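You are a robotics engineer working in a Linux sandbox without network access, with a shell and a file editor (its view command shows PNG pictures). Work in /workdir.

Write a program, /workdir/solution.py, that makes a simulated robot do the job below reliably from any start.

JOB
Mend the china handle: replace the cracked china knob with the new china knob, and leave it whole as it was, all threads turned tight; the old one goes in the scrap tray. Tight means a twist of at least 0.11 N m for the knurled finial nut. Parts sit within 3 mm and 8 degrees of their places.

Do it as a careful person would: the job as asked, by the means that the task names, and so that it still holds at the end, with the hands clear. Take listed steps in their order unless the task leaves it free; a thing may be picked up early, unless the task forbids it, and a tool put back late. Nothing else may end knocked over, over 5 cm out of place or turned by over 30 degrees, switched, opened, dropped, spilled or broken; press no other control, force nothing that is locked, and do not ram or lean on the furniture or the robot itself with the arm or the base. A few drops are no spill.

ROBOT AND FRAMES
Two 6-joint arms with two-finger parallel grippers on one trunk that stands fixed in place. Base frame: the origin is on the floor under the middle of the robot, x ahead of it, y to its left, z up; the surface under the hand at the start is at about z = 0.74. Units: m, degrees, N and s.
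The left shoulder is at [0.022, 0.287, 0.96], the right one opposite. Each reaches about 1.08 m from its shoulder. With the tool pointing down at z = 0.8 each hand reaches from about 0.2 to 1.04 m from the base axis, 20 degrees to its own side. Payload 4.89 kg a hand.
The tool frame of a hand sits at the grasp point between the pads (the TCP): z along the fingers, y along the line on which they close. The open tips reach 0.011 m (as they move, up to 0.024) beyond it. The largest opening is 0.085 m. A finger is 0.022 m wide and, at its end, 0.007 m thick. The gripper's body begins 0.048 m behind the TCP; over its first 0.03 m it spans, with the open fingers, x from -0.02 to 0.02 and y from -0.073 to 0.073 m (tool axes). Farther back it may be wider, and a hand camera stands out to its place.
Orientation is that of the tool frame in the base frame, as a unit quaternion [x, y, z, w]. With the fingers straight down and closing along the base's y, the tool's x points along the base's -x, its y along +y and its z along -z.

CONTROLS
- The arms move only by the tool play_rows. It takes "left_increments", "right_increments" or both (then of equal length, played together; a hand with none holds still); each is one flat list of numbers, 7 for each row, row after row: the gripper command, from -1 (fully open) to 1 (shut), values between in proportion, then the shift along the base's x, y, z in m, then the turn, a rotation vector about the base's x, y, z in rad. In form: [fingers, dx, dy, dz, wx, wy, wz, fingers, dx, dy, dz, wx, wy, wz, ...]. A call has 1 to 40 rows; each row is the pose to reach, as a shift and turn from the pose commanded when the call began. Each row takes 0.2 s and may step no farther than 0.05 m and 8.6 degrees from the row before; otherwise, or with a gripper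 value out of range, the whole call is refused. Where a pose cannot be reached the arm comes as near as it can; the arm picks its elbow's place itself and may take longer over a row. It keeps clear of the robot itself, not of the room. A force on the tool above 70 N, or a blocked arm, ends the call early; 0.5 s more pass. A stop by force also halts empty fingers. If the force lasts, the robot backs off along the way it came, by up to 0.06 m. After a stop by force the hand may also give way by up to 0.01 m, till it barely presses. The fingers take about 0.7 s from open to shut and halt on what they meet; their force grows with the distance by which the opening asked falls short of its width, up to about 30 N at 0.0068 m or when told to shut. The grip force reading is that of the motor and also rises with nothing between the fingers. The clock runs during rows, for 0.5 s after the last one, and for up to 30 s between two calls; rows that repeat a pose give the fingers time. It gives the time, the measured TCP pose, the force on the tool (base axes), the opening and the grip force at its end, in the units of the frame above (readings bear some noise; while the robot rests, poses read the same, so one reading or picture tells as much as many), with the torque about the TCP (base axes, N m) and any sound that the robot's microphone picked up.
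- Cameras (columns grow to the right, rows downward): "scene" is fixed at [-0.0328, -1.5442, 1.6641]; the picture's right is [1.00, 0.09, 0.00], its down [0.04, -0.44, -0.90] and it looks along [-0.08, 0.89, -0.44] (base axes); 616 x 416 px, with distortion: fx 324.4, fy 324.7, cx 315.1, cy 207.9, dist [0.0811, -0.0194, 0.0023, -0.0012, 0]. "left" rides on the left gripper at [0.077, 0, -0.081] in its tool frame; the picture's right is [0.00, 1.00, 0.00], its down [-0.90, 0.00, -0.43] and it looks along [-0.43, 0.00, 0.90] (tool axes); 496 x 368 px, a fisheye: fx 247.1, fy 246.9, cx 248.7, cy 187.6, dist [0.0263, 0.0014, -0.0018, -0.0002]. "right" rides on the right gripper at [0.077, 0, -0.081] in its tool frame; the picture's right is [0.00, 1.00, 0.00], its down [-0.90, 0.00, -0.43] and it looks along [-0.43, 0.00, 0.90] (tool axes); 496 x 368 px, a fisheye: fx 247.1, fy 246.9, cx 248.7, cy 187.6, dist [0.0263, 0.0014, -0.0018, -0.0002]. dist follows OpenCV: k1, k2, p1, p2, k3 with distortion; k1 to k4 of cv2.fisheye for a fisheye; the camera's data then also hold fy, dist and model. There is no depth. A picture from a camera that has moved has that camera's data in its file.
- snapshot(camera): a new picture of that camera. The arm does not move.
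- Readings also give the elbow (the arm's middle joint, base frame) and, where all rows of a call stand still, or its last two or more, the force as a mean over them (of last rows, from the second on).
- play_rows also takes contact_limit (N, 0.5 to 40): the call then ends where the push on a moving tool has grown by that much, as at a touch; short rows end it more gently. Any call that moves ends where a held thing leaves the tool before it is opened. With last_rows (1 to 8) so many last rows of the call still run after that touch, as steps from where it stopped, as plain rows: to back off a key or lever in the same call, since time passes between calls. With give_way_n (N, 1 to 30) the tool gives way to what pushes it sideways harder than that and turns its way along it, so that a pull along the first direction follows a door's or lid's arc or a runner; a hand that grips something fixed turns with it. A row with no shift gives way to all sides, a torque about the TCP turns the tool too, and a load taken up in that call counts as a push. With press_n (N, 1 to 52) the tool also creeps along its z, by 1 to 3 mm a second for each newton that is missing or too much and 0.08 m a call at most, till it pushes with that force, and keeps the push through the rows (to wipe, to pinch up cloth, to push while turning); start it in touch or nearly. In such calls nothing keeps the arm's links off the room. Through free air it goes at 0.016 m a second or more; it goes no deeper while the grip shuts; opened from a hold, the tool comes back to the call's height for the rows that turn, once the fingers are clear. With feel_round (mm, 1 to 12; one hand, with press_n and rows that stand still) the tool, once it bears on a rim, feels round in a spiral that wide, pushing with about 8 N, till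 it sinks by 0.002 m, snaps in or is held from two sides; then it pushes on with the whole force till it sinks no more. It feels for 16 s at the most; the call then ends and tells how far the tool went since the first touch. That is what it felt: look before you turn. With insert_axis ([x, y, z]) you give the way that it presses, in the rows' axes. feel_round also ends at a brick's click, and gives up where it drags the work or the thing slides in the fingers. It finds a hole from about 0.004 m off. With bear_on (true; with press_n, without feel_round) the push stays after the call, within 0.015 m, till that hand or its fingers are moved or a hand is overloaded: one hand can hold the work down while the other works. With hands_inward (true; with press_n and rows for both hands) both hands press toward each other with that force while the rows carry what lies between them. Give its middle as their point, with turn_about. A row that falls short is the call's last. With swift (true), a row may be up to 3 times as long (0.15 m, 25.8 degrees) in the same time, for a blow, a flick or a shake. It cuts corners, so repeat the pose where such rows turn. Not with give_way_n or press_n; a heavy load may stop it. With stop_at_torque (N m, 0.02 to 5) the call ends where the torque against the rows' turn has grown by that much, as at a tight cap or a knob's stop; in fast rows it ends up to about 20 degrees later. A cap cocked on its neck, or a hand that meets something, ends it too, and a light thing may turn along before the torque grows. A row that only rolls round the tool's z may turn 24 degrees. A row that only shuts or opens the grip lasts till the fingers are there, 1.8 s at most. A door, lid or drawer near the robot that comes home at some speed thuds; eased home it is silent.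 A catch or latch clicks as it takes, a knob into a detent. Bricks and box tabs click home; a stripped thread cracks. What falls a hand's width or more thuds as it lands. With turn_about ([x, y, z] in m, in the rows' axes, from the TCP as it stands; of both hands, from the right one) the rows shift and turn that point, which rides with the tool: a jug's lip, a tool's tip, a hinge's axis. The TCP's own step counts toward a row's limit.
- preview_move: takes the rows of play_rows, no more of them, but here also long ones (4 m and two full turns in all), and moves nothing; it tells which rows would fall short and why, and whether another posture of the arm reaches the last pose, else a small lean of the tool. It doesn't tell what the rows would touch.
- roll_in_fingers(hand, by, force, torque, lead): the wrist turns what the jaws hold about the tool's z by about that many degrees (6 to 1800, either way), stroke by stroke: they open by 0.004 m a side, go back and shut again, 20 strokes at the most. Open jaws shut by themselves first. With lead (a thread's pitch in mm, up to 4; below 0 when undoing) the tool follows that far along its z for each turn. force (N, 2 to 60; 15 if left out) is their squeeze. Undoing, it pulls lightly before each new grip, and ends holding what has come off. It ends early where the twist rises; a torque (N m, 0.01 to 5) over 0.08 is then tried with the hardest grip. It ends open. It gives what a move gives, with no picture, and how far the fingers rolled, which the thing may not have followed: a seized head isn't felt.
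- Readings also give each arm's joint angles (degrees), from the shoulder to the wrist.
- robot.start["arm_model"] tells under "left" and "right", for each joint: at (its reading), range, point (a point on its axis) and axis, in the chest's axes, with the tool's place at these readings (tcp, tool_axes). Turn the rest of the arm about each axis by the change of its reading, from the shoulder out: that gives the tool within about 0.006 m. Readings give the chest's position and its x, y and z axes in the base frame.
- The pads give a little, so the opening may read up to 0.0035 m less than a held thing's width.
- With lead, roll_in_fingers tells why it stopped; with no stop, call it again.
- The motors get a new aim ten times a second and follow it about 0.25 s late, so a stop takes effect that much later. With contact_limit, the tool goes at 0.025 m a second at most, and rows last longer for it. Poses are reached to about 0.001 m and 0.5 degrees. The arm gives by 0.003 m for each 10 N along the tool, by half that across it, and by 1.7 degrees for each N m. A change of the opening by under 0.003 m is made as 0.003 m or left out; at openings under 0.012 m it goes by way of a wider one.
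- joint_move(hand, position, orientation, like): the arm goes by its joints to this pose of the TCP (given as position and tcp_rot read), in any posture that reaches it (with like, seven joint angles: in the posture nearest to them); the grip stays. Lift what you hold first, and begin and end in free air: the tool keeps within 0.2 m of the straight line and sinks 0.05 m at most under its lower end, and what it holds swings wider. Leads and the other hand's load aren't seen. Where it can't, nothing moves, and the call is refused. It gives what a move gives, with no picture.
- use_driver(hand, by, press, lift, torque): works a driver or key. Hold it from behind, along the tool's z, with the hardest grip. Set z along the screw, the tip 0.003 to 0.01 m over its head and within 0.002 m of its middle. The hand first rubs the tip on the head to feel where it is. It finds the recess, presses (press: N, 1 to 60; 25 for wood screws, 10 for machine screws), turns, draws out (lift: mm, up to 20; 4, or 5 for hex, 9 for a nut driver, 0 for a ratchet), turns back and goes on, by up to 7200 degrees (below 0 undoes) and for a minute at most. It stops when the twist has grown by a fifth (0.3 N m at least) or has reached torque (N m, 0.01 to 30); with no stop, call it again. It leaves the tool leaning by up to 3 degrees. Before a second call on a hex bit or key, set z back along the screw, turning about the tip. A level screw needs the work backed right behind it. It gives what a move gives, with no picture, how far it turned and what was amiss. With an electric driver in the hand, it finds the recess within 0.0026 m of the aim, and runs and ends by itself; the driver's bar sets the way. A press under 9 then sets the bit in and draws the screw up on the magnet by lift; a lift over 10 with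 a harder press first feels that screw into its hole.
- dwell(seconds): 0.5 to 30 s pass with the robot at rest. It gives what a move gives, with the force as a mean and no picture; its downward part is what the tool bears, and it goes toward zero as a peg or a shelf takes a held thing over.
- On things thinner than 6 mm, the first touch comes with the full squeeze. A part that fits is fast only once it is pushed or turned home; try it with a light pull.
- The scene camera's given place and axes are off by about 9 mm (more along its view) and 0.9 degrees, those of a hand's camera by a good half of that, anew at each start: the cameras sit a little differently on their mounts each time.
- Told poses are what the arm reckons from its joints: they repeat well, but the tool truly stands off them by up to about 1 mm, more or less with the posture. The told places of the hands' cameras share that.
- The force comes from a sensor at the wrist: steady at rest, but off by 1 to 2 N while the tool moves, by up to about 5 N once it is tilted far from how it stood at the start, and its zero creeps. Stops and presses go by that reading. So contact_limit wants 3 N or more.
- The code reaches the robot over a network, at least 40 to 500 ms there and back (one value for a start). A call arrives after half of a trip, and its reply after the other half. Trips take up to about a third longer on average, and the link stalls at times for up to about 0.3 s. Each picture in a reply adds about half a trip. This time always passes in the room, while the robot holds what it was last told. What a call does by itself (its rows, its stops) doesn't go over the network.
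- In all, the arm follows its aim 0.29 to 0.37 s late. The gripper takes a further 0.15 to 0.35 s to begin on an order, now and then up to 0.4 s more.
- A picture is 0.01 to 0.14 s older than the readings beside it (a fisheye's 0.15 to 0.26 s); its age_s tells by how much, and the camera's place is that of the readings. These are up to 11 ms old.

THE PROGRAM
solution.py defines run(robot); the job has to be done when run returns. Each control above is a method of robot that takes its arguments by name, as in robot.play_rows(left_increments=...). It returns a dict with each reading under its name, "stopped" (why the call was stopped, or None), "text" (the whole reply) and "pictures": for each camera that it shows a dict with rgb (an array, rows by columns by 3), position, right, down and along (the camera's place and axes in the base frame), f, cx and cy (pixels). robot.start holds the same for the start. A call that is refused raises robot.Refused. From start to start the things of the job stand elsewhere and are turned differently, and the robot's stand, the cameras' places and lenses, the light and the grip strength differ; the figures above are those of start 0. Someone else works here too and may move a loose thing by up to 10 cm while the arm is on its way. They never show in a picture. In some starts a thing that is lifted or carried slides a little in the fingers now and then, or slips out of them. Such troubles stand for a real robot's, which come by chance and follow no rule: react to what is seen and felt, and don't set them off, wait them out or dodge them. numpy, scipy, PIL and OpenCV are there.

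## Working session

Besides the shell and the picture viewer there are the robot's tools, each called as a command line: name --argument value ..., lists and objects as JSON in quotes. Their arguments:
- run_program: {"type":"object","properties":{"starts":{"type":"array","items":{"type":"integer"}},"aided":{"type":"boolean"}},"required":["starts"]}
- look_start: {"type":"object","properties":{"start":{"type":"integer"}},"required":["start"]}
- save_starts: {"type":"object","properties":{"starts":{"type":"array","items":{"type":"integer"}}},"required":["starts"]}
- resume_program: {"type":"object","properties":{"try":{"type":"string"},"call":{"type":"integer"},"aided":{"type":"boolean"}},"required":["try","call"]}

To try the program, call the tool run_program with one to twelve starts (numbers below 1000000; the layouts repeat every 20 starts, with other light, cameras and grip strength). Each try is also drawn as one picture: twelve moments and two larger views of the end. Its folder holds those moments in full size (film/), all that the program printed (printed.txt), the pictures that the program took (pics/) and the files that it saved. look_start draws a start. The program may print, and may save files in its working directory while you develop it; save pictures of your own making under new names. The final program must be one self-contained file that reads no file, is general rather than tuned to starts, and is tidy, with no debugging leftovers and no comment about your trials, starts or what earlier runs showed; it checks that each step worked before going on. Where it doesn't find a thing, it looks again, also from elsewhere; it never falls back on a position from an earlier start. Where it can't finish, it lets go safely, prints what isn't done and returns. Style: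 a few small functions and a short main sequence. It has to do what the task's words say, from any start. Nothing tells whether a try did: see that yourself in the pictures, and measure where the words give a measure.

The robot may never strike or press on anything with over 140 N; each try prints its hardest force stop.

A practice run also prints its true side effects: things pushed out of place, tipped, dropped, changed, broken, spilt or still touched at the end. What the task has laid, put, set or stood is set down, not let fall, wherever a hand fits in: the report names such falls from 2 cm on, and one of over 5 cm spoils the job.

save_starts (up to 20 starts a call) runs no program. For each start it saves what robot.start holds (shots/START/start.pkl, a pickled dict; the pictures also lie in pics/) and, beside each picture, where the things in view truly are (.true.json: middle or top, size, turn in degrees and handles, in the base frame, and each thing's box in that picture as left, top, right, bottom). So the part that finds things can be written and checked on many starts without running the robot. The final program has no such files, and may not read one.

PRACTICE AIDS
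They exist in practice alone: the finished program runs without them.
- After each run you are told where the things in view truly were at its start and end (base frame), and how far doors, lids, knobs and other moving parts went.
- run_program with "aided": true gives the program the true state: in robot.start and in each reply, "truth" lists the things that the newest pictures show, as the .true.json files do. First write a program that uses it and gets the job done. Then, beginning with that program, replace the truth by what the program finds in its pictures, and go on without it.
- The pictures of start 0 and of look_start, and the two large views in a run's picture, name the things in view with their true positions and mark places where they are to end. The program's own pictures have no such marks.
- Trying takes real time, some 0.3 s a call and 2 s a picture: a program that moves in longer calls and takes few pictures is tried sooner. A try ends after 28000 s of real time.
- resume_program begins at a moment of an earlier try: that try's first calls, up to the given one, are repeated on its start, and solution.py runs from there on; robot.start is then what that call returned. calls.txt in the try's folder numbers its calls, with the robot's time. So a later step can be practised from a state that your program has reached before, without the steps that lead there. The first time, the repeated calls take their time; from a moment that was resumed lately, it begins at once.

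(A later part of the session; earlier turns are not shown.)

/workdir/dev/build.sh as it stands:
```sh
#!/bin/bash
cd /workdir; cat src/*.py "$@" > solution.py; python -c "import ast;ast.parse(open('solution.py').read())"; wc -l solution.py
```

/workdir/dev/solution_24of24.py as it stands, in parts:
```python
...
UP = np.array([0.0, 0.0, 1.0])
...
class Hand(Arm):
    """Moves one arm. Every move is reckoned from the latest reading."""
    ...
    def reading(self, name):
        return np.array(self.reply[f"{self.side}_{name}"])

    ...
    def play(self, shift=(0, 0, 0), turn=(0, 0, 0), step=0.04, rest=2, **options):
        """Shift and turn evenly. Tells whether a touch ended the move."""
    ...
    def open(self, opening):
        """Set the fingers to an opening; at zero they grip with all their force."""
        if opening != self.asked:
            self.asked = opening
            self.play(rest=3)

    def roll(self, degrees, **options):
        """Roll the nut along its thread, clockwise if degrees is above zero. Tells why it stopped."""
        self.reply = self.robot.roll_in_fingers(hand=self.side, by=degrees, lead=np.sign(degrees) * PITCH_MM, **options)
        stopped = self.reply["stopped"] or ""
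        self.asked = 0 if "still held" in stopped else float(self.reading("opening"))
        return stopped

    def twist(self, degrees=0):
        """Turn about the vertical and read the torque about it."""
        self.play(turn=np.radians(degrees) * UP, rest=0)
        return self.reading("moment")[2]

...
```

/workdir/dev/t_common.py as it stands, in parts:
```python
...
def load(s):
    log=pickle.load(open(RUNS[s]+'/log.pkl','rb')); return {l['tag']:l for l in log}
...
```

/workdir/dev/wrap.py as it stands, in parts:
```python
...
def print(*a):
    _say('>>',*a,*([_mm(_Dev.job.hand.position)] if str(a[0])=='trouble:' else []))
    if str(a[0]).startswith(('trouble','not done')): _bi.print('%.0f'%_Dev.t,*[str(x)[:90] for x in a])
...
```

run_program --starts '[68,69,70,71,72,75]' --aided true

```text
start 68: the program ran to its end; ended at 1367 s after 439 calls; force stops 0; side effects: none; picture: runs/035_start68/film.png
truly, at the start (base frame, m): china knob middle [0.672, -0.064, 0.762], turned -5.0 degrees; brass collar middle [0.71, 0.03, 0.888], turned -90.0 degrees; knurled finial nut middle [0.71, 0.03, 0.901], turned -90.0 degrees; cracked china knob middle [0.71, 0.03, 0.87], turned -90.0 degrees; scrap tray top [0.688, -0.175, 0.753], turned -33.0 degrees; painted drawer middle [0.71, 0.085, 0.829], turned -90.0 degrees; scrap tray middle [0.688, -0.175, 0.76], turned -33.0 degrees; drawer work board middle [0.73, 0.05, 0.759], turned -90.0 degrees
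truly, at the end (base frame, m): china knob middle [0.71, 0.03, 0.87], turned -80.0 degrees; brass collar middle [0.71, 0.03, 0.888], turned -91.0 degrees; knurled finial nut middle [0.71, 0.03, 0.901], turned 58.0 degrees; cracked china knob middle [0.688, -0.174, 0.766], turned -75.0 degrees; scrap tray top [0.688, -0.175, 0.753], turned -33.0 degrees; scrap tray middle [0.688, -0.175, 0.76], turned -33.0 degrees; painted drawer middle [0.71, 0.085, 0.829], turned -90.0 degrees; drawer work board middle [0.73, 0.05, 0.759], turned -90.0 degrees; drawer knob leaflet middle [0.985, -0.024, 0.873], turned -87.0 degrees
414 trouble: TEST STALE tray [7.5, -51.9, 0.0]
431 trouble: something lies where the cracked knob was to go
693 trouble: TEST STALE new knob [-86.6, -12.8, -9.1]
708 trouble: the new knob is not where it was
860 trouble: TEST STALE collar [-12.1, -26.2, 0.0]
870 trouble: the collar is not where it was
984 trouble: TEST STALE nut [18.3, -69.4, 0.0]
995 trouble: the nut is not where it was

start 69: the program ran to its end; ended at 1238 s after 408 calls; force stops 0; side effects: none; picture: runs/035_start69/film.png
truly, at the start (base frame, m): china knob middle [0.704, 0.073, 0.762], turned 23.0 degrees; brass collar middle [0.61, 0.08, 0.888], turned -90.0 degrees; knurled finial nut middle [0.61, 0.08, 0.901], turned -90.0 degrees; cracked china knob middle [0.61, 0.08, 0.87], turned -90.0 degrees; scrap tray top [0.68, -0.1, 0.753], turned -90.0 degrees; scrap tray middle [0.68, -0.1, 0.76], turned -90.0 degrees; painted drawer middle [0.61, 0.135, 0.829], turned -90.0 degrees; drawer knob leaflet middle [0.889, 0.151, 0.873], turned -96.0 degrees
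truly, at the end (base frame, m): china knob middle [0.61, 0.08, 0.87], turned -157.0 degrees; brass collar middle [0.61, 0.08, 0.888], turned 89.0 degrees; knurled finial nut middle [0.61, 0.079, 0.901], turned 58.0 degrees; cracked china knob middle [0.68, -0.101, 0.766], turned 179.0 degrees; scrap tray top [0.68, -0.1, 0.753], turned -90.0 degrees; scrap tray middle [0.68, -0.1, 0.76], turned -90.0 degrees; painted drawer middle [0.61, 0.134, 0.829], turned -90.0 degrees; drawer work board middle [0.63, 0.1, 0.759], turned -90.0 degrees; drawer knob leaflet middle [0.889, 0.151, 0.873], turned -96.0 degrees
405 trouble: TEST STALE tray [-24.8, -39.6, 0.0]
421 trouble: something lies where the cracked knob was to go
584 trouble: TEST STALE new knob [25.0, -48.8, -0.0]
598 trouble: the new knob is not where it was
754 trouble: TEST STALE collar [0.5, -12.6, 0.0]
762 trouble: the collar is not where it was
871 trouble: TEST STALE nut [-61.8, 8.4, 0.0]
884 trouble: the nut is not where it was

start 70: the program ran to its end; ended at 1458 s after 507 calls; force stops 0; side effects: none; picture: runs/035_start70/film.png
truly, at the start (base frame, m): china knob middle [0.584, -0.106, 0.762], turned -132.0 degrees; brass collar middle [0.61, 0.08, 0.888], turned -90.0 degrees; knurled finial nut middle [0.61, 0.08, 0.901], turned -90.0 degrees; cracked china knob middle [0.61, 0.08, 0.87], turned -90.0 degrees; scrap tray top [0.68, -0.1, 0.753], turned -90.0 degrees; painted drawer middle [0.61, 0.135, 0.829], turned -90.0 degrees; scrap tray middle [0.68, -0.1, 0.76], turned -90.0 degrees; drawer work board middle [0.63, 0.1, 0.759], turned -90.0 degrees; drawer knob leaflet middle [0.893, -0.006, 0.873], turned -94.0 degrees
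truly, at the end (base frame, m): china knob middle [0.611, 0.079, 0.87], turned 44.0 degrees; brass collar middle [0.611, 0.079, 0.888], turned -136.0 degrees; knurled finial nut middle [0.611, 0.079, 0.901], turned 64.0 degrees; cracked china knob middle [0.681, -0.099, 0.766], turned 34.0 degrees; scrap tray top [0.682, -0.099, 0.753], turned -90.0 degrees; scrap tray middle [0.682, -0.099, 0.76], turned -90.0 degrees; drawer knob leaflet middle [0.893, -0.006, 0.873], turned -94.0 degrees; painted drawer middle [0.611, 0.134, 0.829], turned -90.0 degrees; drawer work board middle [0.63, 0.1, 0.759], turned -90.0 degrees
341 trouble: the knob clings to the collar
424 trouble: TEST STALE tray [-66.5, -35.5, 0.0]
475 trouble: the cracked knob is not in the tray
605 trouble: TEST STALE new knob [-29.5, -44.2, -0.0]
619 trouble: the new knob is not where it was
679 trouble: stopped in row 7 (right hand): the held thing left the tool; the commanded pose is now the
1004 trouble: TEST STALE collar [-14.3, 3.7, 0.0]
1017 trouble: the collar is not where it was
1119 trouble: TEST STALE nut [12.8, -2.4, 0.0]
1128 trouble: the nut is not where it was

start 71: the program ran to its end; ended at 1283 s after 462 calls; force stops 0; side effects: knob drawer tipped; knob drawer was pushed out of place; picture: runs/035_start71/film.png
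truly, at the start (base frame, m): china knob middle [0.477, -0.151, 0.762], turned 45.0 degrees; brass collar middle [0.56, 0.03, 0.888], turned -90.0 degrees; knurled finial nut middle [0.56, 0.03, 0.901], turned -90.0 degrees; cracked china knob middle [0.56, 0.03, 0.87], turned -90.0 degrees; scrap tray top [0.587, -0.154, 0.753], turned -71.0 degrees; painted drawer middle [0.56, 0.085, 0.829], turned -90.0 degrees; drawer work board middle [0.58, 0.05, 0.759], turned -90.0 degrees; scrap tray middle [0.587, -0.154, 0.76], turned -71.0 degrees; drawer knob leaflet middle [0.813, -0.02, 0.873], turned -91.0 degrees
truly, at the end (base frame, m): china knob middle [0.477, -0.151, 0.762], turned 45.0 degrees; brass collar middle [0.312, 0.028, 0.744], turned -162.0 degrees; knurled finial nut middle [0.403, 0.031, 0.748], turned 116.0 degrees; cracked china knob middle [0.19, -0.071, 0.779], turned -93.0 degrees; scrap tray top [0.587, -0.154, 0.753], turned -71.0 degrees; painted drawer middle [0.267, -0.015, 0.786], turned -90.0 degrees; drawer work board middle [0.58, 0.05, 0.759], turned -90.0 degrees; scrap tray middle [0.587, -0.154, 0.76], turned -71.0 degrees
366 trouble: the knob clings to the collar
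407 trouble: the knob clings to the collar
501 trouble: stopped in row 6 (right hand): the held thing left the tool; the commanded pose is now the
509 trouble: TEST STALE tray [-35.5, -48.9, 0.0]
512 trouble: stopped in row 8 (right hand): the held thing left the tool; the commanded pose is now the
663 trouble: the hand met something on its way down
817 trouble: the hand met something on its way down
924 trouble: the hand met something on its way down
1064 trouble: the hand met something on its way down
1174 trouble: the hand met something on its way down
1281 trouble: the hand met something on its way down
1283 not done: lay the cracked knob in the scrap tray
1283 not done: fit the new knob
1283 not done: fit the collar
1283 not done: screw the nut on
1283 not done: turn the nut tight
1283 not done: see that the cracked knob still lies in the tray

start 72: the program ran to its end; ended at 1124 s after 379 calls; force stops 0; side effects: none; picture: runs/035_start72/film.png
truly, at the start (base frame, m): china knob middle [0.474, 0.048, 0.762], turned -34.0 degrees; brass collar middle [0.56, 0.18, 0.888], turned -90.0 degrees; knurled finial nut middle [0.56, 0.18, 0.901], turned -90.0 degrees; cracked china knob middle [0.56, 0.18, 0.87], turned -90.0 degrees; scrap tray top [0.63, 0.0, 0.753], turned -90.0 degrees; scrap tray middle [0.63, 0.0, 0.76], turned -90.0 degrees; painted drawer middle [0.56, 0.235, 0.829], turned -90.0 degrees; drawer knob leaflet middle [0.839, 0.09, 0.873], turned -84.0 degrees; drawer work board middle [0.58, 0.2, 0.759], turned -90.0 degrees
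truly, at the end (base frame, m): china knob middle [0.559, 0.179, 0.87], turned -50.0 degrees; brass collar middle [0.559, 0.18, 0.888], turned -92.0 degrees; knurled finial nut middle [0.559, 0.179, 0.901], turned 89.0 degrees; cracked china knob middle [0.63, 0.0, 0.766], turned -101.0 degrees; scrap tray top [0.63, 0.0, 0.753], turned -90.0 degrees; scrap tray middle [0.63, 0.0, 0.76], turned -90.0 degrees; drawer knob leaflet middle [0.839, 0.09, 0.873], turned -84.0 degrees; painted drawer middle [0.559, 0.234, 0.829], turned -90.0 degrees; drawer work board middle [0.58, 0.2, 0.759], turned -90.0 degrees
387 trouble: TEST STALE tray [-45.4, -25.2, 0.0]
402 trouble: something lies where the cracked knob was to go
561 trouble: TEST STALE new knob [-10.5, 9.8, -0.0]
575 trouble: the new knob is not where it was
683 trouble: TEST STALE collar [-14.2, 1.5, 0.0]
696 trouble: the collar is not where it was
795 trouble: TEST STALE nut [-31.9, 12.1, 0.0]
809 trouble: the nut is not where it was

start 75: the program ran to its end; ended at 1383 s after 462 calls; force stops 0; side effects: none; picture: runs/035_start75/film.png
truly, at the start (base frame, m): china knob middle [0.645, 0.078, 0.762], turned -91.0 degrees; brass collar middle [0.56, 0.13, 0.888], turned -90.0 degrees; knurled finial nut middle [0.56, 0.13, 0.901], turned -90.0 degrees; cracked china knob middle [0.56, 0.13, 0.87], turned -90.0 degrees; scrap tray top [0.63, -0.05, 0.753], turned -90.0 degrees; painted drawer middle [0.56, 0.185, 0.829], turned -90.0 degrees; scrap tray middle [0.63, -0.05, 0.76], turned -90.0 degrees
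truly, at the end (base frame, m): china knob middle [0.56, 0.13, 0.87], turned -91.0 degrees; brass collar middle [0.56, 0.13, 0.888], turned 15.0 degrees; knurled finial nut middle [0.56, 0.13, 0.901], turned 56.0 degrees; cracked china knob middle [0.631, -0.05, 0.766], turned 132.0 degrees; scrap tray top [0.63, -0.049, 0.753], turned -90.0 degrees; scrap tray middle [0.63, -0.049, 0.76], turned -90.0 degrees; painted drawer middle [0.56, 0.185, 0.829], turned -90.0 degrees; drawer work board middle [0.58, 0.15, 0.759], turned -90.0 degrees; drawer knob leaflet middle [0.84, 0.205, 0.873], turned -97.0 degrees
358 trouble: the knob clings to the collar
447 trouble: TEST STALE tray [7.7, -74.0, 0.0]
503 trouble: the cracked knob is not in the tray
634 trouble: TEST STALE new knob [12.6, -2.6, -0.0]
673 trouble: the stud's end was not felt
720 trouble: the new knob is not where it was
844 trouble: TEST STALE collar [21.7, -2.1, 0.0]
855 trouble: the collar is not where it was
901 trouble: the collar is not where it was
1017 trouble: TEST STALE nut [-0.3, 17.2, 0.0]
1028 trouble: the nut is not where it was
```

```bash
cd /workdir && awk '$1>=318 && $1<=515' runs/035_start71/out.txt | grep -v "best\|fellow\|chest" | sed 's/ moved.*//' | cut -c1-170; echo; grep -n "roll\|twist" runs/035_start72/out.txt | tail -22 | cut -c1-170
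```

```text
 336.2 #67 feel to 868.6 True [536.1, 84.9, 879.8] open 0.016 41.4 F [-0.2, 0.3, 1.1]
 340.5 #69 >> done: take off the nut
 340.5 #70 choose [559.6, 29.8, 910.5] yaw 0 lean 0 open 0.037 cost 1.89
 350.4 #75 fit [17] collar at [559.2, 30.2, 887.6] tilt 0 head -93 score 0.98 ERR [-0.8, 0.2, -0.4] true tilt 0
 357.0 #77 feel to 910.5 False [559.2, 30.6, 910.2] open 0.0372 0.0 F [0.1, -0.3, -0.2]
 361.7 #79 feel to 922.3 False [559.3, 30.9, 922.3] open 0.0227 42.0 F [0.6, 0.1, -0.8]
 361.7 #80 fit [18] cracked knob at [559.6, 29.8, 874.1] tilt 0 head 128 score 0.06 ERR [-0.4, -1.2, -11.9] true tilt 0
 361.7 #80 fit [18] cracked knob at [559.6, 29.9, 886.1] tilt 0 head -11 score 0.72 ERR [-0.4, -1.1, 0.1] true tilt 0
 366.2 #81 feel to 910.5 False [559.4, 30.4, 911.4] open 0.0227 41.9 F [0.5, 0.2, 0.1]
 366.2 #81 >> trouble: the knob clings to the collar [559.4, 30.4, 911.4]
 381.0 #89 choose [559.8, 30.1, 910.4] yaw 45 lean 0 open 0.037 cost 1.99
 390.9 #94 fit [21] collar at [559.2, 30.2, 887.5] tilt 0 head -5 score 0.94 ERR [-0.8, 0.2, -0.5] true tilt 0
 397.9 #96 feel to 910.4 False [558.6, 30.1, 910.7] open 0.0367 0.1 F [0.1, 0.2, 1.0]
 402.8 #98 feel to 922.7 False [558.9, 30.0, 922.5] open 0.0227 41.7 F [0.2, -0.9, -1.0]
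 402.8 #99 fit [22] cracked knob at [559.6, 29.8, 874.1] tilt 0 head 161 score 0.10 ERR [-0.4, -0.2, -12.9] true tilt 0
 402.8 #99 fit [22] cracked knob at [559.6, 29.8, 886.1] tilt 0 head 25 score 0.79 ERR [-0.4, -0.2, -0.9] true tilt 0
 407.4 #100 feel to 910.4 False [558.4, 30.3, 910.7] open 0.0227 41.4 F [1.1, 0.0, 1.1]
 407.4 #100 >> trouble: the knob clings to the collar [558.4, 30.3, 910.7]
 420.8 #108 choose [558.2, 30.6, 910.4] yaw -45 lean 0 open 0.037 cost 2.02
 430.9 #113 fit [25] collar at [559.1, 30.9, 887.5] tilt 0 head -59 score 0.97 ERR [0.1, -0.1, -0.5] true tilt 0
 437.8 #115 feel to 910.4 False [559.4, 31.3, 910.1] open 0.0372 0.2 F [0.4, 0.1, 0.9]
 442.9 #117 feel to 922.1 False [559.6, 31.2, 921.7] open 0.0227 41.6 F [0.7, -0.3, 0.2]
 442.9 #118 fit [26] cracked knob at [559.6, 29.4, 874.2] tilt 0 head -36 score 0.74 ERR [0.6, -0.6, 0.2] true tilt 0
 442.9 #118 fit [26] cracked knob at [559.6, 29.9, 886.1] tilt 0 head 104 score 0.19 ERR [0.6, -0.1, 12.1] true tilt 0
 446.1 #119 feel to 937.7 False [559.5, 31.2, 938.2] open 0.0227 41.8 F [0.8, 0.1, -0.6]
 447.7 #121 choose [582.1, 85.0, 880.3] yaw 90 lean 0 open 0.035 cost 1.04
 468.2 #127 feel to 868.3 True [583.3, 84.9, 880.5] open 0.022 41.5 F [0.7, -0.3, 1.2]
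 472.6 #129 >> done: take off the collar
 472.6 #130 choose [559.6, 29.8, 890.7] yaw -45 lean 0 open 0.053 cost 0.25
 488.1 #136 fit [27] cracked knob at [559.7, 29.1, 874.1] tilt 0 head -46 score 0.80 ERR [0.6, -0.9, 0.1] true tilt 0
 494.7 #138 feel to 890.6 False [560.0, 29.0, 890.8] open 0.0527 0.0 F [1.2, -0.4, 0.6]
 499.6 #140 feel to 903.0 False [559.8, 29.1, 902.8] open 0.0385 41.5 F [1.1, 0.2, -0.9]
 501.4 #141 >> trouble: stopped in row 6 (right hand): the held thing left the tool; the commanded pose is now the measured one [559.9, 29.2, 917.3]
 509.4 #143 feel to 963.6 False [560.2, 29.0, 964.0] open 0.0055 40.6 F [0.5, -0.1, -5.4]
 509.4 #143 >> trouble: TEST STALE tray [-35.5, -48.9, 0.0]
 509.4 #144 choose [405.9, -32.4, 773.7] yaw 0 lean 0 open 0.051 cost 0.01
 512.4 #145 >> trouble: stopped in row 8 (right hand): the held thing left the tool; the commanded pose is now the measured one [406.1, -32.7, 963.4]

17: 174.6 #56 roll -900 -860.0 None [0.5594, 0.1809, 0.9212] 0.0255
18: 247.5 #57 roll -900 -900.0 None [0.5605, 0.181, 0.9232] 0.0255
19: 291.7 #58 roll -900 -540.0 it has come off its thread and is still held [0.5607, 0.18, 0.9302] 0.0168
121: 918.1 #322 roll 720 720.0 None [0.5601, 0.1806, 0.9231] 0.0252
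125: 991.1 #330 roll 900 900.0 None [0.5591, 0.1805, 0.9203] 0.0252
126:1037.8 #331 roll 900 544.0 the twist at the wrist rose to the torque asked for [0.5592, 0.1807, 0.9183] 0.0252
133:1077.7 #355 twist () 0.01
134:1078.6 #356 twist () 0.01
135:1079.5 #357 twist () 0.01
136:1080.4 #358 twist () 0.01
137:1083.4 #360 twist (-4,) 0.1
138:1084.4 #361 twist (-4,) 0.13
139:1085.3 #362 twist (-4,) 0.16
140:1086.2 #363 twist (-4,) 0.14
141:1087.1 #364 twist (-4,) 0.23
```

```bash
cd /workdir && python3 - <<'E'
import pickle
L=pickle.load(open('runs/035_start71/log.pkl','rb'))
for i,e in enumerate(L):
    if 330<e['t']<560:
        t=e['truth']
        print(i,round(e['t']),e['n'],{k[:7]:(v['centre'],v.get('tilt')) for k,v in t.items() if k in('painted drawer','cracked china knob','brass collar')})
E
awk '$1>=600 && $1<=725' runs/035_start75/out.txt | grep -v "best\|fellow\|chest" | cut -c1-190
```

```text
17 350 75 {'brass c': ([0.56, 0.03, 0.888], 0), 'cracked': ([0.56, 0.03, 0.87], 0), 'painted': ([0.56, 0.085, 0.829], 0)}
18 362 80 {'brass c': ([0.56, 0.031, 0.9], 0), 'cracked': ([0.56, 0.031, 0.882], 0), 'painted': ([0.56, 0.085, 0.829], 0)}
19 376 86 {'brass c': ([0.56, 0.03, 0.888], 0), 'cracked': ([0.56, 0.03, 0.87], 0), 'painted': ([0.56, 0.085, 0.829], 0)}
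20 381 88 {'brass c': ([0.56, 0.03, 0.888], 0), 'cracked': ([0.56, 0.03, 0.87], 0), 'painted': ([0.56, 0.085, 0.829], 0)}
21 391 94 {'brass c': ([0.56, 0.03, 0.888], 0), 'cracked': ([0.56, 0.03, 0.87], 0), 'painted': ([0.56, 0.085, 0.829], 0)}
22 403 99 {'brass c': ([0.56, 0.031, 0.9], 0), 'cracked': ([0.56, 0.03, 0.883], 0), 'painted': ([0.56, 0.085, 0.829], 0)}
23 416 105 {'brass c': ([0.559, 0.031, 0.888], 0), 'cracked': ([0.559, 0.03, 0.87], 0), 'painted': ([0.56, 0.085, 0.829], 0)}
24 421 107 {'brass c': ([0.559, 0.031, 0.888], 0), 'cracked': ([0.559, 0.03, 0.87], 0), 'painted': ([0.56, 0.085, 0.829], 0)}
25 431 113 {'brass c': ([0.559, 0.031, 0.888], 0), 'cracked': ([0.559, 0.03, 0.87], 0), 'painted': ([0.56, 0.085, 0.829], 0)}
26 443 118 {'brass c': ([0.56, 0.031, 0.899], 0), 'cracked': ([0.559, 0.03, 0.87], 0), 'painted': ([0.56, 0.085, 0.829], 0)}
27 488 136 {'brass c': ([0.583, 0.085, 0.858], 0), 'cracked': ([0.559, 0.03, 0.87], 0), 'painted': ([0.56, 0.085, 0.829], 0)}
28 518 148 {'brass c': ([0.312, 0.028, 0.744], 179), 'cracked': ([0.191, -0.07, 0.78], 105), 'painted': ([0.267, -0.015, 0.786], 93)}
29 521 150 {'brass c': ([0.312, 0.028, 0.744], 179), 'cracked': ([0.191, -0.07, 0.78], 105), 'painted': ([0.267, -0.015, 0.786], 93)}
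30 537 155 {'brass c': ([0.312, 0.028, 0.744], 179), 'cracked': ([0.191, -0.07, 0.78], 105), 'painted': ([0.267, -0.015, 0.786], 93)}
31 552 160 {'brass c': ([0.312, 0.028, 0.744], 179), 'cracked': ([0.191, -0.07, 0.78], 105), 'painted': ([0.267, -0.015, 0.786], 93)}
32 558 163 {'brass c': ([0.312, 0.028, 0.744], 179), 'cracked': ([0.191, -0.07, 0.78], 105), 'painted': ([0.267, -0.015, 0.786], 93)}
 601.2 #181 tray [630.3, -50.4, 770.6] [0.63, -0.049, 0.76]
 629.8 #191 >> done: lay the cracked knob in the scrap tray
 634.4 #192 >> trouble: TEST STALE new knob [12.6, -2.6, -0.0]
 634.4 #193 choose [657.5, 74.5, 782.7] yaw 0 lean 0 open 0.053 cost 0.11
 649.2 #198 fit [36] new knob at [661.7, 73.2, 766.2] tilt 0 head -6 score 0.09 ERR [16.7, -4.8, 0.2] true tilt 0 moved [4.2, -1.2, 0.0]
 655.5 #200 feel to 782.7 False [657.8, 75.0, 782.6] open 0.0527 0.0 F [-0.4, 0.2, 0.5]
 660.0 #202 feel to 794.9 False [657.5, 75.4, 794.6] open 0.0373 21.2 F [0.1, 0.0, -0.5]
 672.8 #207 feel to 928.7 False [559.7, 133.4, 928.8] open 0.0373 20.8 F [0.0, -0.1, 0.5]
 672.8 #207 >> trouble: the stud's end was not felt [559.7, 133.4, 928.8]
 679.6 #209 feel to 963.6 False [559.4, 133.6, 963.5] open 0.0373 20.9 F [-0.5, 0.0, -0.3]
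 679.6 #210 choose [404.4, -9.9, 773.7] yaw 0 lean 0 open 0.051 cost 0.01
 699.7 #215 feel to 761.7 True [404.5, -9.7, 774.1] open 0.0373 21.1 F [0.0, -0.1, 1.1]
 704.1 #218 choose [404.5, -9.6, 773.7] yaw -45 lean 0 open 0.053 cost 0.09
 720.0 #223 fit [37] new knob at [405.2, -9.7, 757.1] tilt 0 head -84 score 0.04 ERR [14.2, -0.7, 0.1] true tilt 0 moved [0.6, -0.1, 0.0]
 720.0 #223 >> trouble: the new knob is not where it was [404.7, -10.0, 819.0]
```

```bash
cd /workdir && cat > dev/t_tw.py <<'E'
import glob,re,pickle,os
for d in sorted(glob.glob('/workdir/runs/03[25]_*')+glob.glob('/workdir/runs/028_*')):
    T=open(d+'/out.txt').read()
    z=[float(x) for x in re.findall(r'twist \(\) (\S+)',T)]; tw=[float(x) for x in re.findall(r'twist \(-4,\) (\S+)',T)]
    if not tw: continue
    L=pickle.load(open(d+'/log.pkl','rb')); tt=[float(x) for x in re.findall(r'(\S+) #\d+ twist',T)]
    key=[k for k in L[-1]['truth']['knurled finial nut'] if 'turn' in k or 'yaw' in k][0]
    before=[l for l in L if l['t']<tt[0]][-1]['truth']['knurled finial nut'][key]; after=L[-1]['truth']['knurled finial nut'][key]
    print(os.path.basename(d)[:3],os.path.basename(d)[-2:],'before',before,'after',after,'zero %.2f'%(sum(z)/len(z)),tw)
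E
python3 dev/t_tw.py
```

```text
028 21 before 63.0 after 59.0 zero 0.02 [0.05, 0.12, 0.17, 0.23]
028 22 before 68.0 after 65.0 zero 0.04 [0.14, 0.2, 0.25]
028 25 before 53.0 after 47.0 zero -0.01 [0.11, 0.1, 0.06, 0.04, 0.12, 0.13, 0.21]
028 27 before 73.0 after 68.0 zero 0.00 [0.18, 0.18]
028 28 before 66.0 after 61.0 zero -0.01 [0.08, 0.12, 0.15, 0.22]
028 29 before 58.0 after 55.0 zero 0.02 [0.11, 0.07, 0.11, 0.18, 0.24]
028 33 before 68.0 after 65.0 zero -0.00 [0.1, 0.13, 0.15, 0.13, 0.12, 0.12, 0.09, 0.05, 0.04, 0.02, 0.15, 0.19]
028 35 before -121.0 after -124.0 zero -0.02 [0.04, 0.0, 0.08, 0.17, 0.17]
028 36 before -113.0 after -114.0 zero 0.01 [0.1, 0.16, 0.2]
028 37 before 67.0 after 64.0 zero 0.01 [0.07, 0.21, 0.21]
028 40 before 73.0 after 67.0 zero 0.03 [0.22, 0.26]
032 56 before 75.0 after 74.0 zero -0.01 [0.16, 0.14]
032 57 before -118.0 after -120.0 zero 0.07 [0.11, 0.13, 0.21, 0.24]
032 58 before 68.0 after 64.0 zero 0.01 [0.08, 0.14, 0.18]
032 59 before 65.0 after 64.0 zero 0.01 [0.06, 0.13, 0.2]
032 60 before 56.0 after 55.0 zero 0.01 [0.1, 0.06, 0.04, 0.13, 0.2]
032 61 before 75.0 after 71.0 zero 0.03 [0.19, 0.19]
032 62 before 65.0 after 61.0 zero 0.04 [0.04, 0.11, 0.17, 0.17, 0.18, 0.14, 0.09, 0.07, 0.08, 0.03, 0.09, 0.17, 0.14, 0.14, 0.16, 0.12]
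032 63 before 66.0 after 65.0 zero 0.01 [0.05, 0.1, 0.18, 0.16]
032 64 before 59.0 after 56.0 zero 0.03 [0.09, 0.07, 0.13, 0.18, 0.21]
032 67 before 118.0 after 110.0 zero 0.00 [0.16, 0.2]
035 68 before 61.0 after 58.0 zero 0.02 [0.07, 0.08, 0.14, 0.23]
035 69 before 62.0 after 58.0 zero -0.01 [0.04, 0.1, 0.17, 0.2]
035 70 before 66.0 after 64.0 zero 0.01 [0.08, 0.17, 0.19]
035 72 before 97.0 after 89.0 zero 0.01 [0.1, 0.13, 0.16, 0.14, 0.23]
035 75 before 59.0 after 56.0 zero -0.02 [0.02, -0.02, 0.06, 0.08, 0.11, 0.1, 0.07, 0.06, 0.06, 0.01, -0.03, 0.0, 0.06, 0.12, 0.12, 0.09]
```

```bash
cd /workdir && grep -n "roll\|done: screw\|twist ()" runs/035_start75/out.txt | tail -9 | cut -c1-150; grep "feel to\|choose" runs/035_start75/out.txt | tail -2 | cut -c1-150; grep -c . runs/035_start75/calls.txt; grep -n "roll_in" runs/035_start75/calls.txt | tail -2; for d in runs/03[25]_*; do echo -n "$(basename $d | cut -c10-):$(grep -o 'open 0.01[5-7][0-9]* [0-9.]*' $d/out.txt | head -1 | cut -d' ' -f3) "; done
```

```text
19: 307.6 #59 roll -900 -540.0 it has come off its thread and is still held [0.5592, 0.1294, 0.9318] 0.016
153:1151.5 #394 roll 720 720.0 None [0.5601, 0.1293, 0.9222] 0.0256
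157:1226.9 #402 roll 900 900.0 None [0.5589, 0.13, 0.9213] 0.0256
158:1273.7 #403 roll 900 531.0 the twist at the wrist rose to the torque asked for [0.5592, 0.1302, 0.9207] 0.0256
161:1302.8 #419 >> done: screw the nut on
165:1319.2 #427 twist () -0.02
166:1320.3 #428 twist () -0.02
167:1321.5 #429 twist () -0.02
168:1322.6 #430 twist () -0.02
1305.0 #421 choose [559.2, 129.9, 918.8] yaw 0 lean 0 open 0.031 cost 1.60
1318.1 #426 feel to 918.8 False [558.5, 130.0, 919.0] open 0.0308 0.0 F [-0.3, -0.1, 0.8]
462
402:402 1226.9 s roll_in_fingers
403:403 1273.7 s roll_in_fingers
56:28.0 57:29.6 58:28.1 59:30.1 60:38.4 61:24.7 62:20.6 63:22.6 64:31.0 65:19.6 66:26.7 67:44.1 68:43.3 69:42.8 70:34.5 71:41.6 72:43.7 75:21.0 
```

```bash
cd /workdir && cat > dev/sc_tw.py <<'E'


def run(robot):
    side='left' if abs(robot.start['left_position'][1]-.13)<.01 else 'right'
    h=Hand(robot,side); h.asked=float(h.reading('opening'))
    def ang():
        t=[t for t in robot.snapshot(camera=side)['truth'] if t['name']=='knurled finial nut'][0]
        return [v for k,v in t.items() if 'turn' in k or 'yaw' in k][0]
    def series(step,n): return [round(float(h.twist(step)),2) for _ in range(n)]
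    print(side,'zero',series(0,2),ang())
    h.open(0); print('shut',series(0,2),h.reading('gripper_force'),ang())
    for k in range(3): print(series(-2,12),ang())
    h.open(.029); print('open',series(0,1),ang()); h.play(turn=np.radians(72)*UP)
    for kw in (dict(force=60,torque=.25),dict(force=60,torque=1)):
        print(kw,h.roll(100,**kw),h.reply.get('fingers rolled'),ang())
    h.open(0); print('shut',series(0,2),h.reading('gripper_force'),ang())
    for k in range(2): print('fast',series(-8,6),ang())
    h.open(.029); h.open(0)
    for k in range(4): print('undo',series(2,6),ang())
E
dev/build.sh dev/sc_tw.py
```

```text
1212 solution.py
```

resume_program --try "035_start75" --call 426 --aided true

```text
start 75: the program ran to its end; ended at 1454 s after 102 calls; force stops 0; side effects: knob nut is still touched; picture: runs/036_start75/film.png
truly, at the start (base frame, m): china knob middle [0.645, 0.078, 0.762], turned -91.0 degrees; brass collar middle [0.56, 0.13, 0.888], turned -90.0 degrees; knurled finial nut middle [0.56, 0.13, 0.901], turned -90.0 degrees; cracked china knob middle [0.56, 0.13, 0.87], turned -90.0 degrees; scrap tray top [0.63, -0.05, 0.753], turned -90.0 degrees; painted drawer middle [0.56, 0.185, 0.829], turned -90.0 degrees; scrap tray middle [0.63, -0.05, 0.76], turned -90.0 degrees
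truly, at the end (base frame, m): china knob middle [0.559, 0.128, 0.871], turned -91.0 degrees; brass collar middle [0.559, 0.128, 0.888], turned 16.0 degrees; knurled finial nut middle [0.559, 0.128, 0.901], turned 57.0 degrees; cracked china knob middle [0.63, -0.051, 0.766], turned 132.0 degrees; scrap tray top [0.63, -0.05, 0.753], turned -90.0 degrees; painted drawer middle [0.559, 0.183, 0.83], turned -90.0 degrees; drawer work board middle [0.58, 0.149, 0.759], turned -90.0 degrees; scrap tray middle [0.63, -0.05, 0.76], turned -90.0 degrees; drawer knob leaflet middle [0.84, 0.205, 0.873], turned -97.0 degrees
left zero [-0.02, -0.02] 59.0
shut [-0.03, -0.04] 21.0 59.0
[0.04, 0.01, -0.01, -0.03, 0.0, 0.03, 0.06, 0.11, 0.08, 0.1, 0.14, 0.06] 57.0
[0.08, 0.11, 0.1, 0.04, 0.03, 0.02, 0.05, 0.03, 0.02, 0.02, 0.01, -0.03] 56.0
[0.01, 0.04, 0.1, 0.12, 0.19, 0.11, 0.13, 0.07, 0.06, 0.07, 0.09, 0.05] 53.0
open [-0.02] 53.0
{'force': 60, 'torque': 0.25}  100.0 52.0
{'force': 60, 'torque': 1}  100.0 52.0
shut [0.0, 0.0] 21.1 52.0
fast [0.06, 0.01, 0.05, 0.12, 0.1, 0.06] 51.0
fast [0.03, -0.02, -0.04, -0.01, -0.02, -0.03] 52.0
undo [-0.08, -0.14, -0.12, -0.1, -0.12, -0.09] 53.0
undo [-0.06, -0.07, -0.02, -0.02, -0.04, -0.04] 54.0
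undo [0.0, 0.01, -0.06, -0.1, -0.13, -0.13] 55.0
undo [-0.11, -0.13, -0.1, -0.11, -0.08, -0.1] 57.0
```

```bash
cd /workdir && cat src/d_hand.py
```

```text
# ---------------------------------------------------------------- the hand

WIDE = 0.085
STRETCH = 0.79                  # from the shoulder to the wrist, with the elbow still a little bent
MOST_LEAN = 42
LEANS = (0, -8, 8, -15, 15, -25, 25, -33, 33, -MOST_LEAN, MOST_LEAN)
CAMERA = (0.077, 0, -0.081)     # in the tool's frame


def orientation(yaw, lean=0.0):
    """The tool pointing down, its back leaning toward the heading of yaw and its camera on the other side."""
    return Rotation.from_euler("yz", [180 + lean, yaw], degrees=True)


def fingertip(opening):
    """How far the fingertips pass the TCP."""
    return np.interp(opening, [0, 0.016, 0.03, 0.038, 0.05, 0.06, WIDE],
                     [0.0243, 0.0246, 0.024, 0.0232, 0.0213, 0.0193, 0.0113])


def box(x, y, z):
    return np.array(list(product(*(np.linspace(a, b, 2 + int(abs(b - a) / 0.012)) for a, b in (x, y, z)))))


@lru_cache
def hand_shape(opening, sweep):
    """Points that fill the gripper, its camera and a stretch inside each fingertip, in the tool's frame."""
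    inner, tip = opening / 2, fingertip(opening)
    finger = np.vstack([box((-0.011, 0.011), (inner, inner + 0.0075), (tip - 0.008, tip)),
                        *(box((-0.011, 0.011), (y, y), (tip, tip)) for y in inner - np.arange(sweep, 0, -0.004)),
                        box((-0.011, 0.011), (inner, inner + 0.013), (-0.005, tip - 0.014)),
                        box((-0.015, 0.015), (inner, inner + 0.02), (-0.016, -0.008)),
                        box((-0.02, 0.02), (inner, inner + 0.028), (-0.04, -0.02)),
                        box((-0.021, 0.021), (0.006, min(0.056 + inner / 2, 0.073)), (-0.09, -0.047))])
    return np.vstack([finger, finger * [1, -1, 1], rings(*((38, z) for z in range(-190, -90, 12)))[::2],
                      box((-0.058, -0.033), (-0.019, 0.019), (-0.125, -0.078)),
                      box((0.064, 0.097), (-0.015, 0.015), (-0.12, -0.08))])


class Arm:
    """The shape and reach of one arm."""

    def __init__(self, side):
        self.side, self.outward = side, 1 if side == "left" else -1
        self.base = np.array([0.06, 0.42 * self.outward, 0.96])

    def bearing(self, point):
        x, y, _ = point - self.base
        return np.degrees(np.arctan2(y, x) + self.outward * np.arcsin(0.133 / max(np.hypot(x, y), 0.2)))

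    def yaws_at(self, point, step):
        """The yaws that the wrist's range allows over a point."""
        return [yaw for yaw in range(-240, 241, step) if abs(yaw - self.bearing(point)) < 160]

    def wrist(self, position, rotation):
        """The middles of the wrist's links, from the hand to the forearm's end."""
        along = rotation.apply(UP)
        first = position - 0.242 * along
        left = heading(self.bearing(first) + 90)
        second = first + 0.1 * unit(np.cross(left, along))
        return [first] + [second + offset * self.outward * left for offset in (0, 0.06, 0.133)]

    def points(self, position, rotation, opening, sweep=0.0):
        ball = rings((55, 0), (45, -32), (22, -50))[::3]
        return np.vstack([rotation.apply(hand_shape(round(opening, 3), sweep)) + position,
                          *(ball + link for link in self.wrist(position, rotation))])

    def stretch(self, position, rotation):
        return np.linalg.norm(self.wrist(position, rotation)[-1] - self.base)

    def within_reach(self, position, rotation):
        """The position, drawn in toward the shoulder as far as is needed."""
        while self.stretch(position, rotation) > STRETCH:
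            position = position + 0.005 * unit((self.base - position) * [1, 1, 0])
        return position


class Hand(Arm):
    """Moves one arm. Every move is reckoned from the latest reading."""

    def __init__(self, robot, side):
        super().__init__(side)
        self.robot, self.reply = robot, robot.start
        self.asked = WIDE
        self.cast, self.mount = None, np.zeros(6)

    def reading(self, name):
        return np.array(self.reply[f"{self.side}_{name}"])

    @property
    def position(self):
        return self.reading("position")

    @property
    def rotation(self):
        return Rotation.from_quat(self.reading("tcp_rot"))

    @property
    def yaw(self):
        joints = self.reading("joint angles")
        side = self.rotation.apply([0, 1, 0])
        rough = self.outward * (joints[-1] - joints[0])
        return rough + (np.degrees(np.arctan2(-side[0], side[1])) - rough + 180) % 360 - 180

    @property
    def holds(self):
        return self.asked == 0 and self.reading("opening") > 0.005

    def row(self, shift, turn):
        return [1 - 2 * self.asked / WIDE, *shift, *turn]

    def play(self, shift=(0, 0, 0), turn=(0, 0, 0), step=0.04, rest=2, **options):
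        """Shift and turn evenly. Tells whether a touch ended the move."""
        count = int(max(np.linalg.norm(shift) / step, np.linalg.norm(turn) / 0.14)) + 1
        shares = np.minimum(np.arange(1, count + rest + 1) / count, 1)
        rows = [self.row(share * np.array(shift), share * np.array(turn)) for share in shares]
        self.reply = self.robot.play_rows(**{f"{self.side}_increments": np.ravel(rows).tolist()}, **options)
        stopped = self.reply["stopped"]
        if stopped and "as much as was asked" not in stopped:
            raise Trouble(stopped)
        return bool(stopped)

    def move(self, position, rotation=None):
        turn = (0, 0, 0) if rotation is None else (rotation * self.rotation.inv()).as_rotvec()
        self.play(position - self.position, turn)
        if np.linalg.norm(position - self.position) > 0.006:
            raise Trouble("the hand did not get to its place")

    def rise(self, height):
        """Go straight up to at least this height, or up and inward where the arm is at full stretch."""
        if self.position[2] < height - 0.002:
            self.play((height - self.position[2]) * UP)
        if self.position[2] < height - 0.006:
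            self.move(self.within_reach(at_height(self.position, height), self.rotation))

    def travel(self, position, yaw, lean, safe):
        """Go up to a safe height, over to the place and straight down to it."""
        over = at_height(position, max(position[2], safe))
        self.rise(safe)
        while abs(yaw - self.yaw) > 130:
            halfway = self.within_reach((self.position + over) / 2, orientation(0))
            self.move(halfway, orientation(self.yaw + 100 * np.sign(yaw - self.yaw)))
        self.move(over, orientation(yaw, lean))
        if position[2] < over[2] - 0.001:
            if self.feel(position[2], step=0.005, limit=7):
                raise Trouble("the hand met something on its way down")
            self.move(position, orientation(yaw, lean))

    def stand_aside(self):
        self.travel(np.array([0.4, 0.6 * self.outward, 1.15]), 0, 0, self.position[2])

    def feel(self, height, step=0.001, limit=4):
        """Go slowly up or down to a height. Tells whether something was touched on the way."""
        start = self.position[2]
        for goal in np.linspace(start, height, 2 + int(abs(height - start) / (36 * step)))[1:]:
            if self.play((goal - self.position[2]) * UP, step=step, contact_limit=limit):
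                return True
        return False

    def open(self, opening):
        """Set the fingers to an opening; at zero they grip with all their force."""
        if opening != self.asked:
            self.asked = opening
            self.play(rest=3)

    def roll(self, degrees, **options):
        """Roll the nut along its thread, clockwise if degrees is above zero. Tells why it stopped."""
        self.reply = self.robot.roll_in_fingers(hand=self.side, by=degrees, lead=np.sign(degrees) * PITCH_MM, **options)
        stopped = self.reply["stopped"] or ""
        self.asked = 0 if "still held" in stopped else float(self.reading("opening"))
        return stopped

    def twist(self, degrees=0):
        """Turn about the vertical and read the torque about it."""
        self.play(turn=np.radians(degrees) * UP, rest=0)
        return self.reading("moment")[2]

    def can_travel(self, position, yaw, lean, safe):
        over = at_height(position, max(position[2], safe))
        near = self.within_reach(over, orientation(0))
        poses = [(near, orientation(between)) for between in np.linspace(self.yaw, yaw, 4)[1:]]
        poses += [(over, orientation(yaw, lean)), (position, orientation(yaw, lean))]
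        rows = [self.row(place - self.position, (rotation * self.rotation.inv()).as_rotvec())
                for place, rotation in poses]
        preview = self.robot.preview_move(**{f"{self.side}_increments": np.ravel(rows).tolist()})
        return "fall short" not in preview["text"]

    def look(self):
        picture = self.robot.snapshot(camera=self.side)["pictures"][self.side]
        if self.cast is None:
            self.cast = colour_cast(picture)
        inner, tip = self.reading("opening") / 2, fingertip(self.reading("opening"))
        fingers = [self.rotation.apply(box((-0.011, 0.011), (side * inner, side * (inner + 0.014)), (tip - 0.05, tip)))
                   + self.position for side in (1, -1)]
        view = View(picture, self.cast, fingers)
        view.remount(self.mount)
        return view


# ---------------------------------------------------------------- choosing how to grip and set down

# How the fingers may stand to a part: their play, how far off its middle, whether only on its top, the cost.
STANCES = ((0.014, 0, False, 0), (0.007, 0, False, 1), (0.007, 0.006, False, 8), (0.007, -0.006, False, 8),
           (0.007, 0, True, 14))


@dataclass
class Grip:
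    position: np.ndarray    # of the TCP
    yaw: float
    lean: float
    opening: float          # of the fingers on their way to the part or from it
    cost: float
    held: Pose              # the part, in the tool's frame
    straight: bool = False  # square on an upright part


def grips_on(arm, bench, part, pose):
    """Ways to grip a part with their costs. A tilted part is best taken so that it can be set down upright."""
    blocks, points = bench.blocks(part), pose.place(np.vstack(part.pieces)) - pose.middle
    tilted, on_stud = tilt_of(pose.axis) > 5, bench.on_stud(pose.middle)
    # On the stud the fingertips keep well off the part below, or they would lift that too.
    depth = -points[:, 2].min() - (0.0024 if on_stud else 0.001)
    for yaw in arm.yaws_at(pose.middle, 5 if tilted else 15):
        closing = heading(yaw + 90)
        askew, span = abs(pose.axis @ closing), points @ closing
        if askew > 0.3 and yaw % 30:
            continue
        width = part.width if askew <= 0.3 else np.ptp(span)
        tilt = np.degrees(np.arctan2(pose.axis @ heading(yaw), pose.axis[2]))
        for lean, (play, aside, shallow, cost) in product(LEANS, STANCES):
            rotation, angle = orientation(yaw, lean), np.radians(abs(lean))
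            bite = min(part.bite, (depth - 0.011 * np.sin(angle)) / np.cos(angle))
            if bite < 0.001:
                continue
            tip = fingertip(width) + (0.25 * points[:, 2].max() if shallow else -bite)
            position = pose.middle + closing * (span.max() + span.min()) / 2 - rotation.apply([aside, 0, tip])
            held = Pose(rotation.inv().apply(pose.middle - position), rotation.inv().apply(pose.axis))
            tilt_left = max(abs(tilt - lean) - MOST_LEAN, 0)
            sweep = 0 if on_stud else play / 2 + 0.15 * part.width
            cost += (bench.crowding(arm.points(position, rotation, width + play, sweep), blocks)
                     + min((askew / 0.15) ** 2, 12) + 2 * (1 - bite / part.bite)
                     + 6 * (tilt_left > part.rights) + tilt_left / 10
                     + abs(lean) / 60 + 3 * (lean != 0 and not tilted) + abs(yaw) / 600)
            yield Grip(position, yaw, lean, width + play, cost, held, not (tilted or lean or aside or shallow))


def releases(arm, bench, part, held, spots):
    """Ways to set a held part down on one of the spots, as upright as may be, with their costs."""
    blocks = bench.blocks(part)
    upright = np.clip(round(np.degrees(np.arctan2(held.axis[0], -held.axis[2]))), -MOST_LEAN, MOST_LEAN)
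    for spot, lean in product(spots, {upright, upright * 3 // 4, 0}):
        for yaw in arm.yaws_at(spot, 30):
            rotation = orientation(yaw, lean)
            points = rotation.apply(held.place(np.vstack(part.pieces)))
            position = at_height(spot - rotation.apply(held.middle), bench.floor(spot) - points[:, 2].min())
            room = np.vstack([arm.points(position, rotation, part.width + 0.012), points + position]) + 0.008 * UP
            cost = bench.crowding(room, blocks) + abs(upright - lean) / 5 + abs(yaw) / 600
            yield Grip(position, yaw, lean, part.width + 0.012, cost, held)
```

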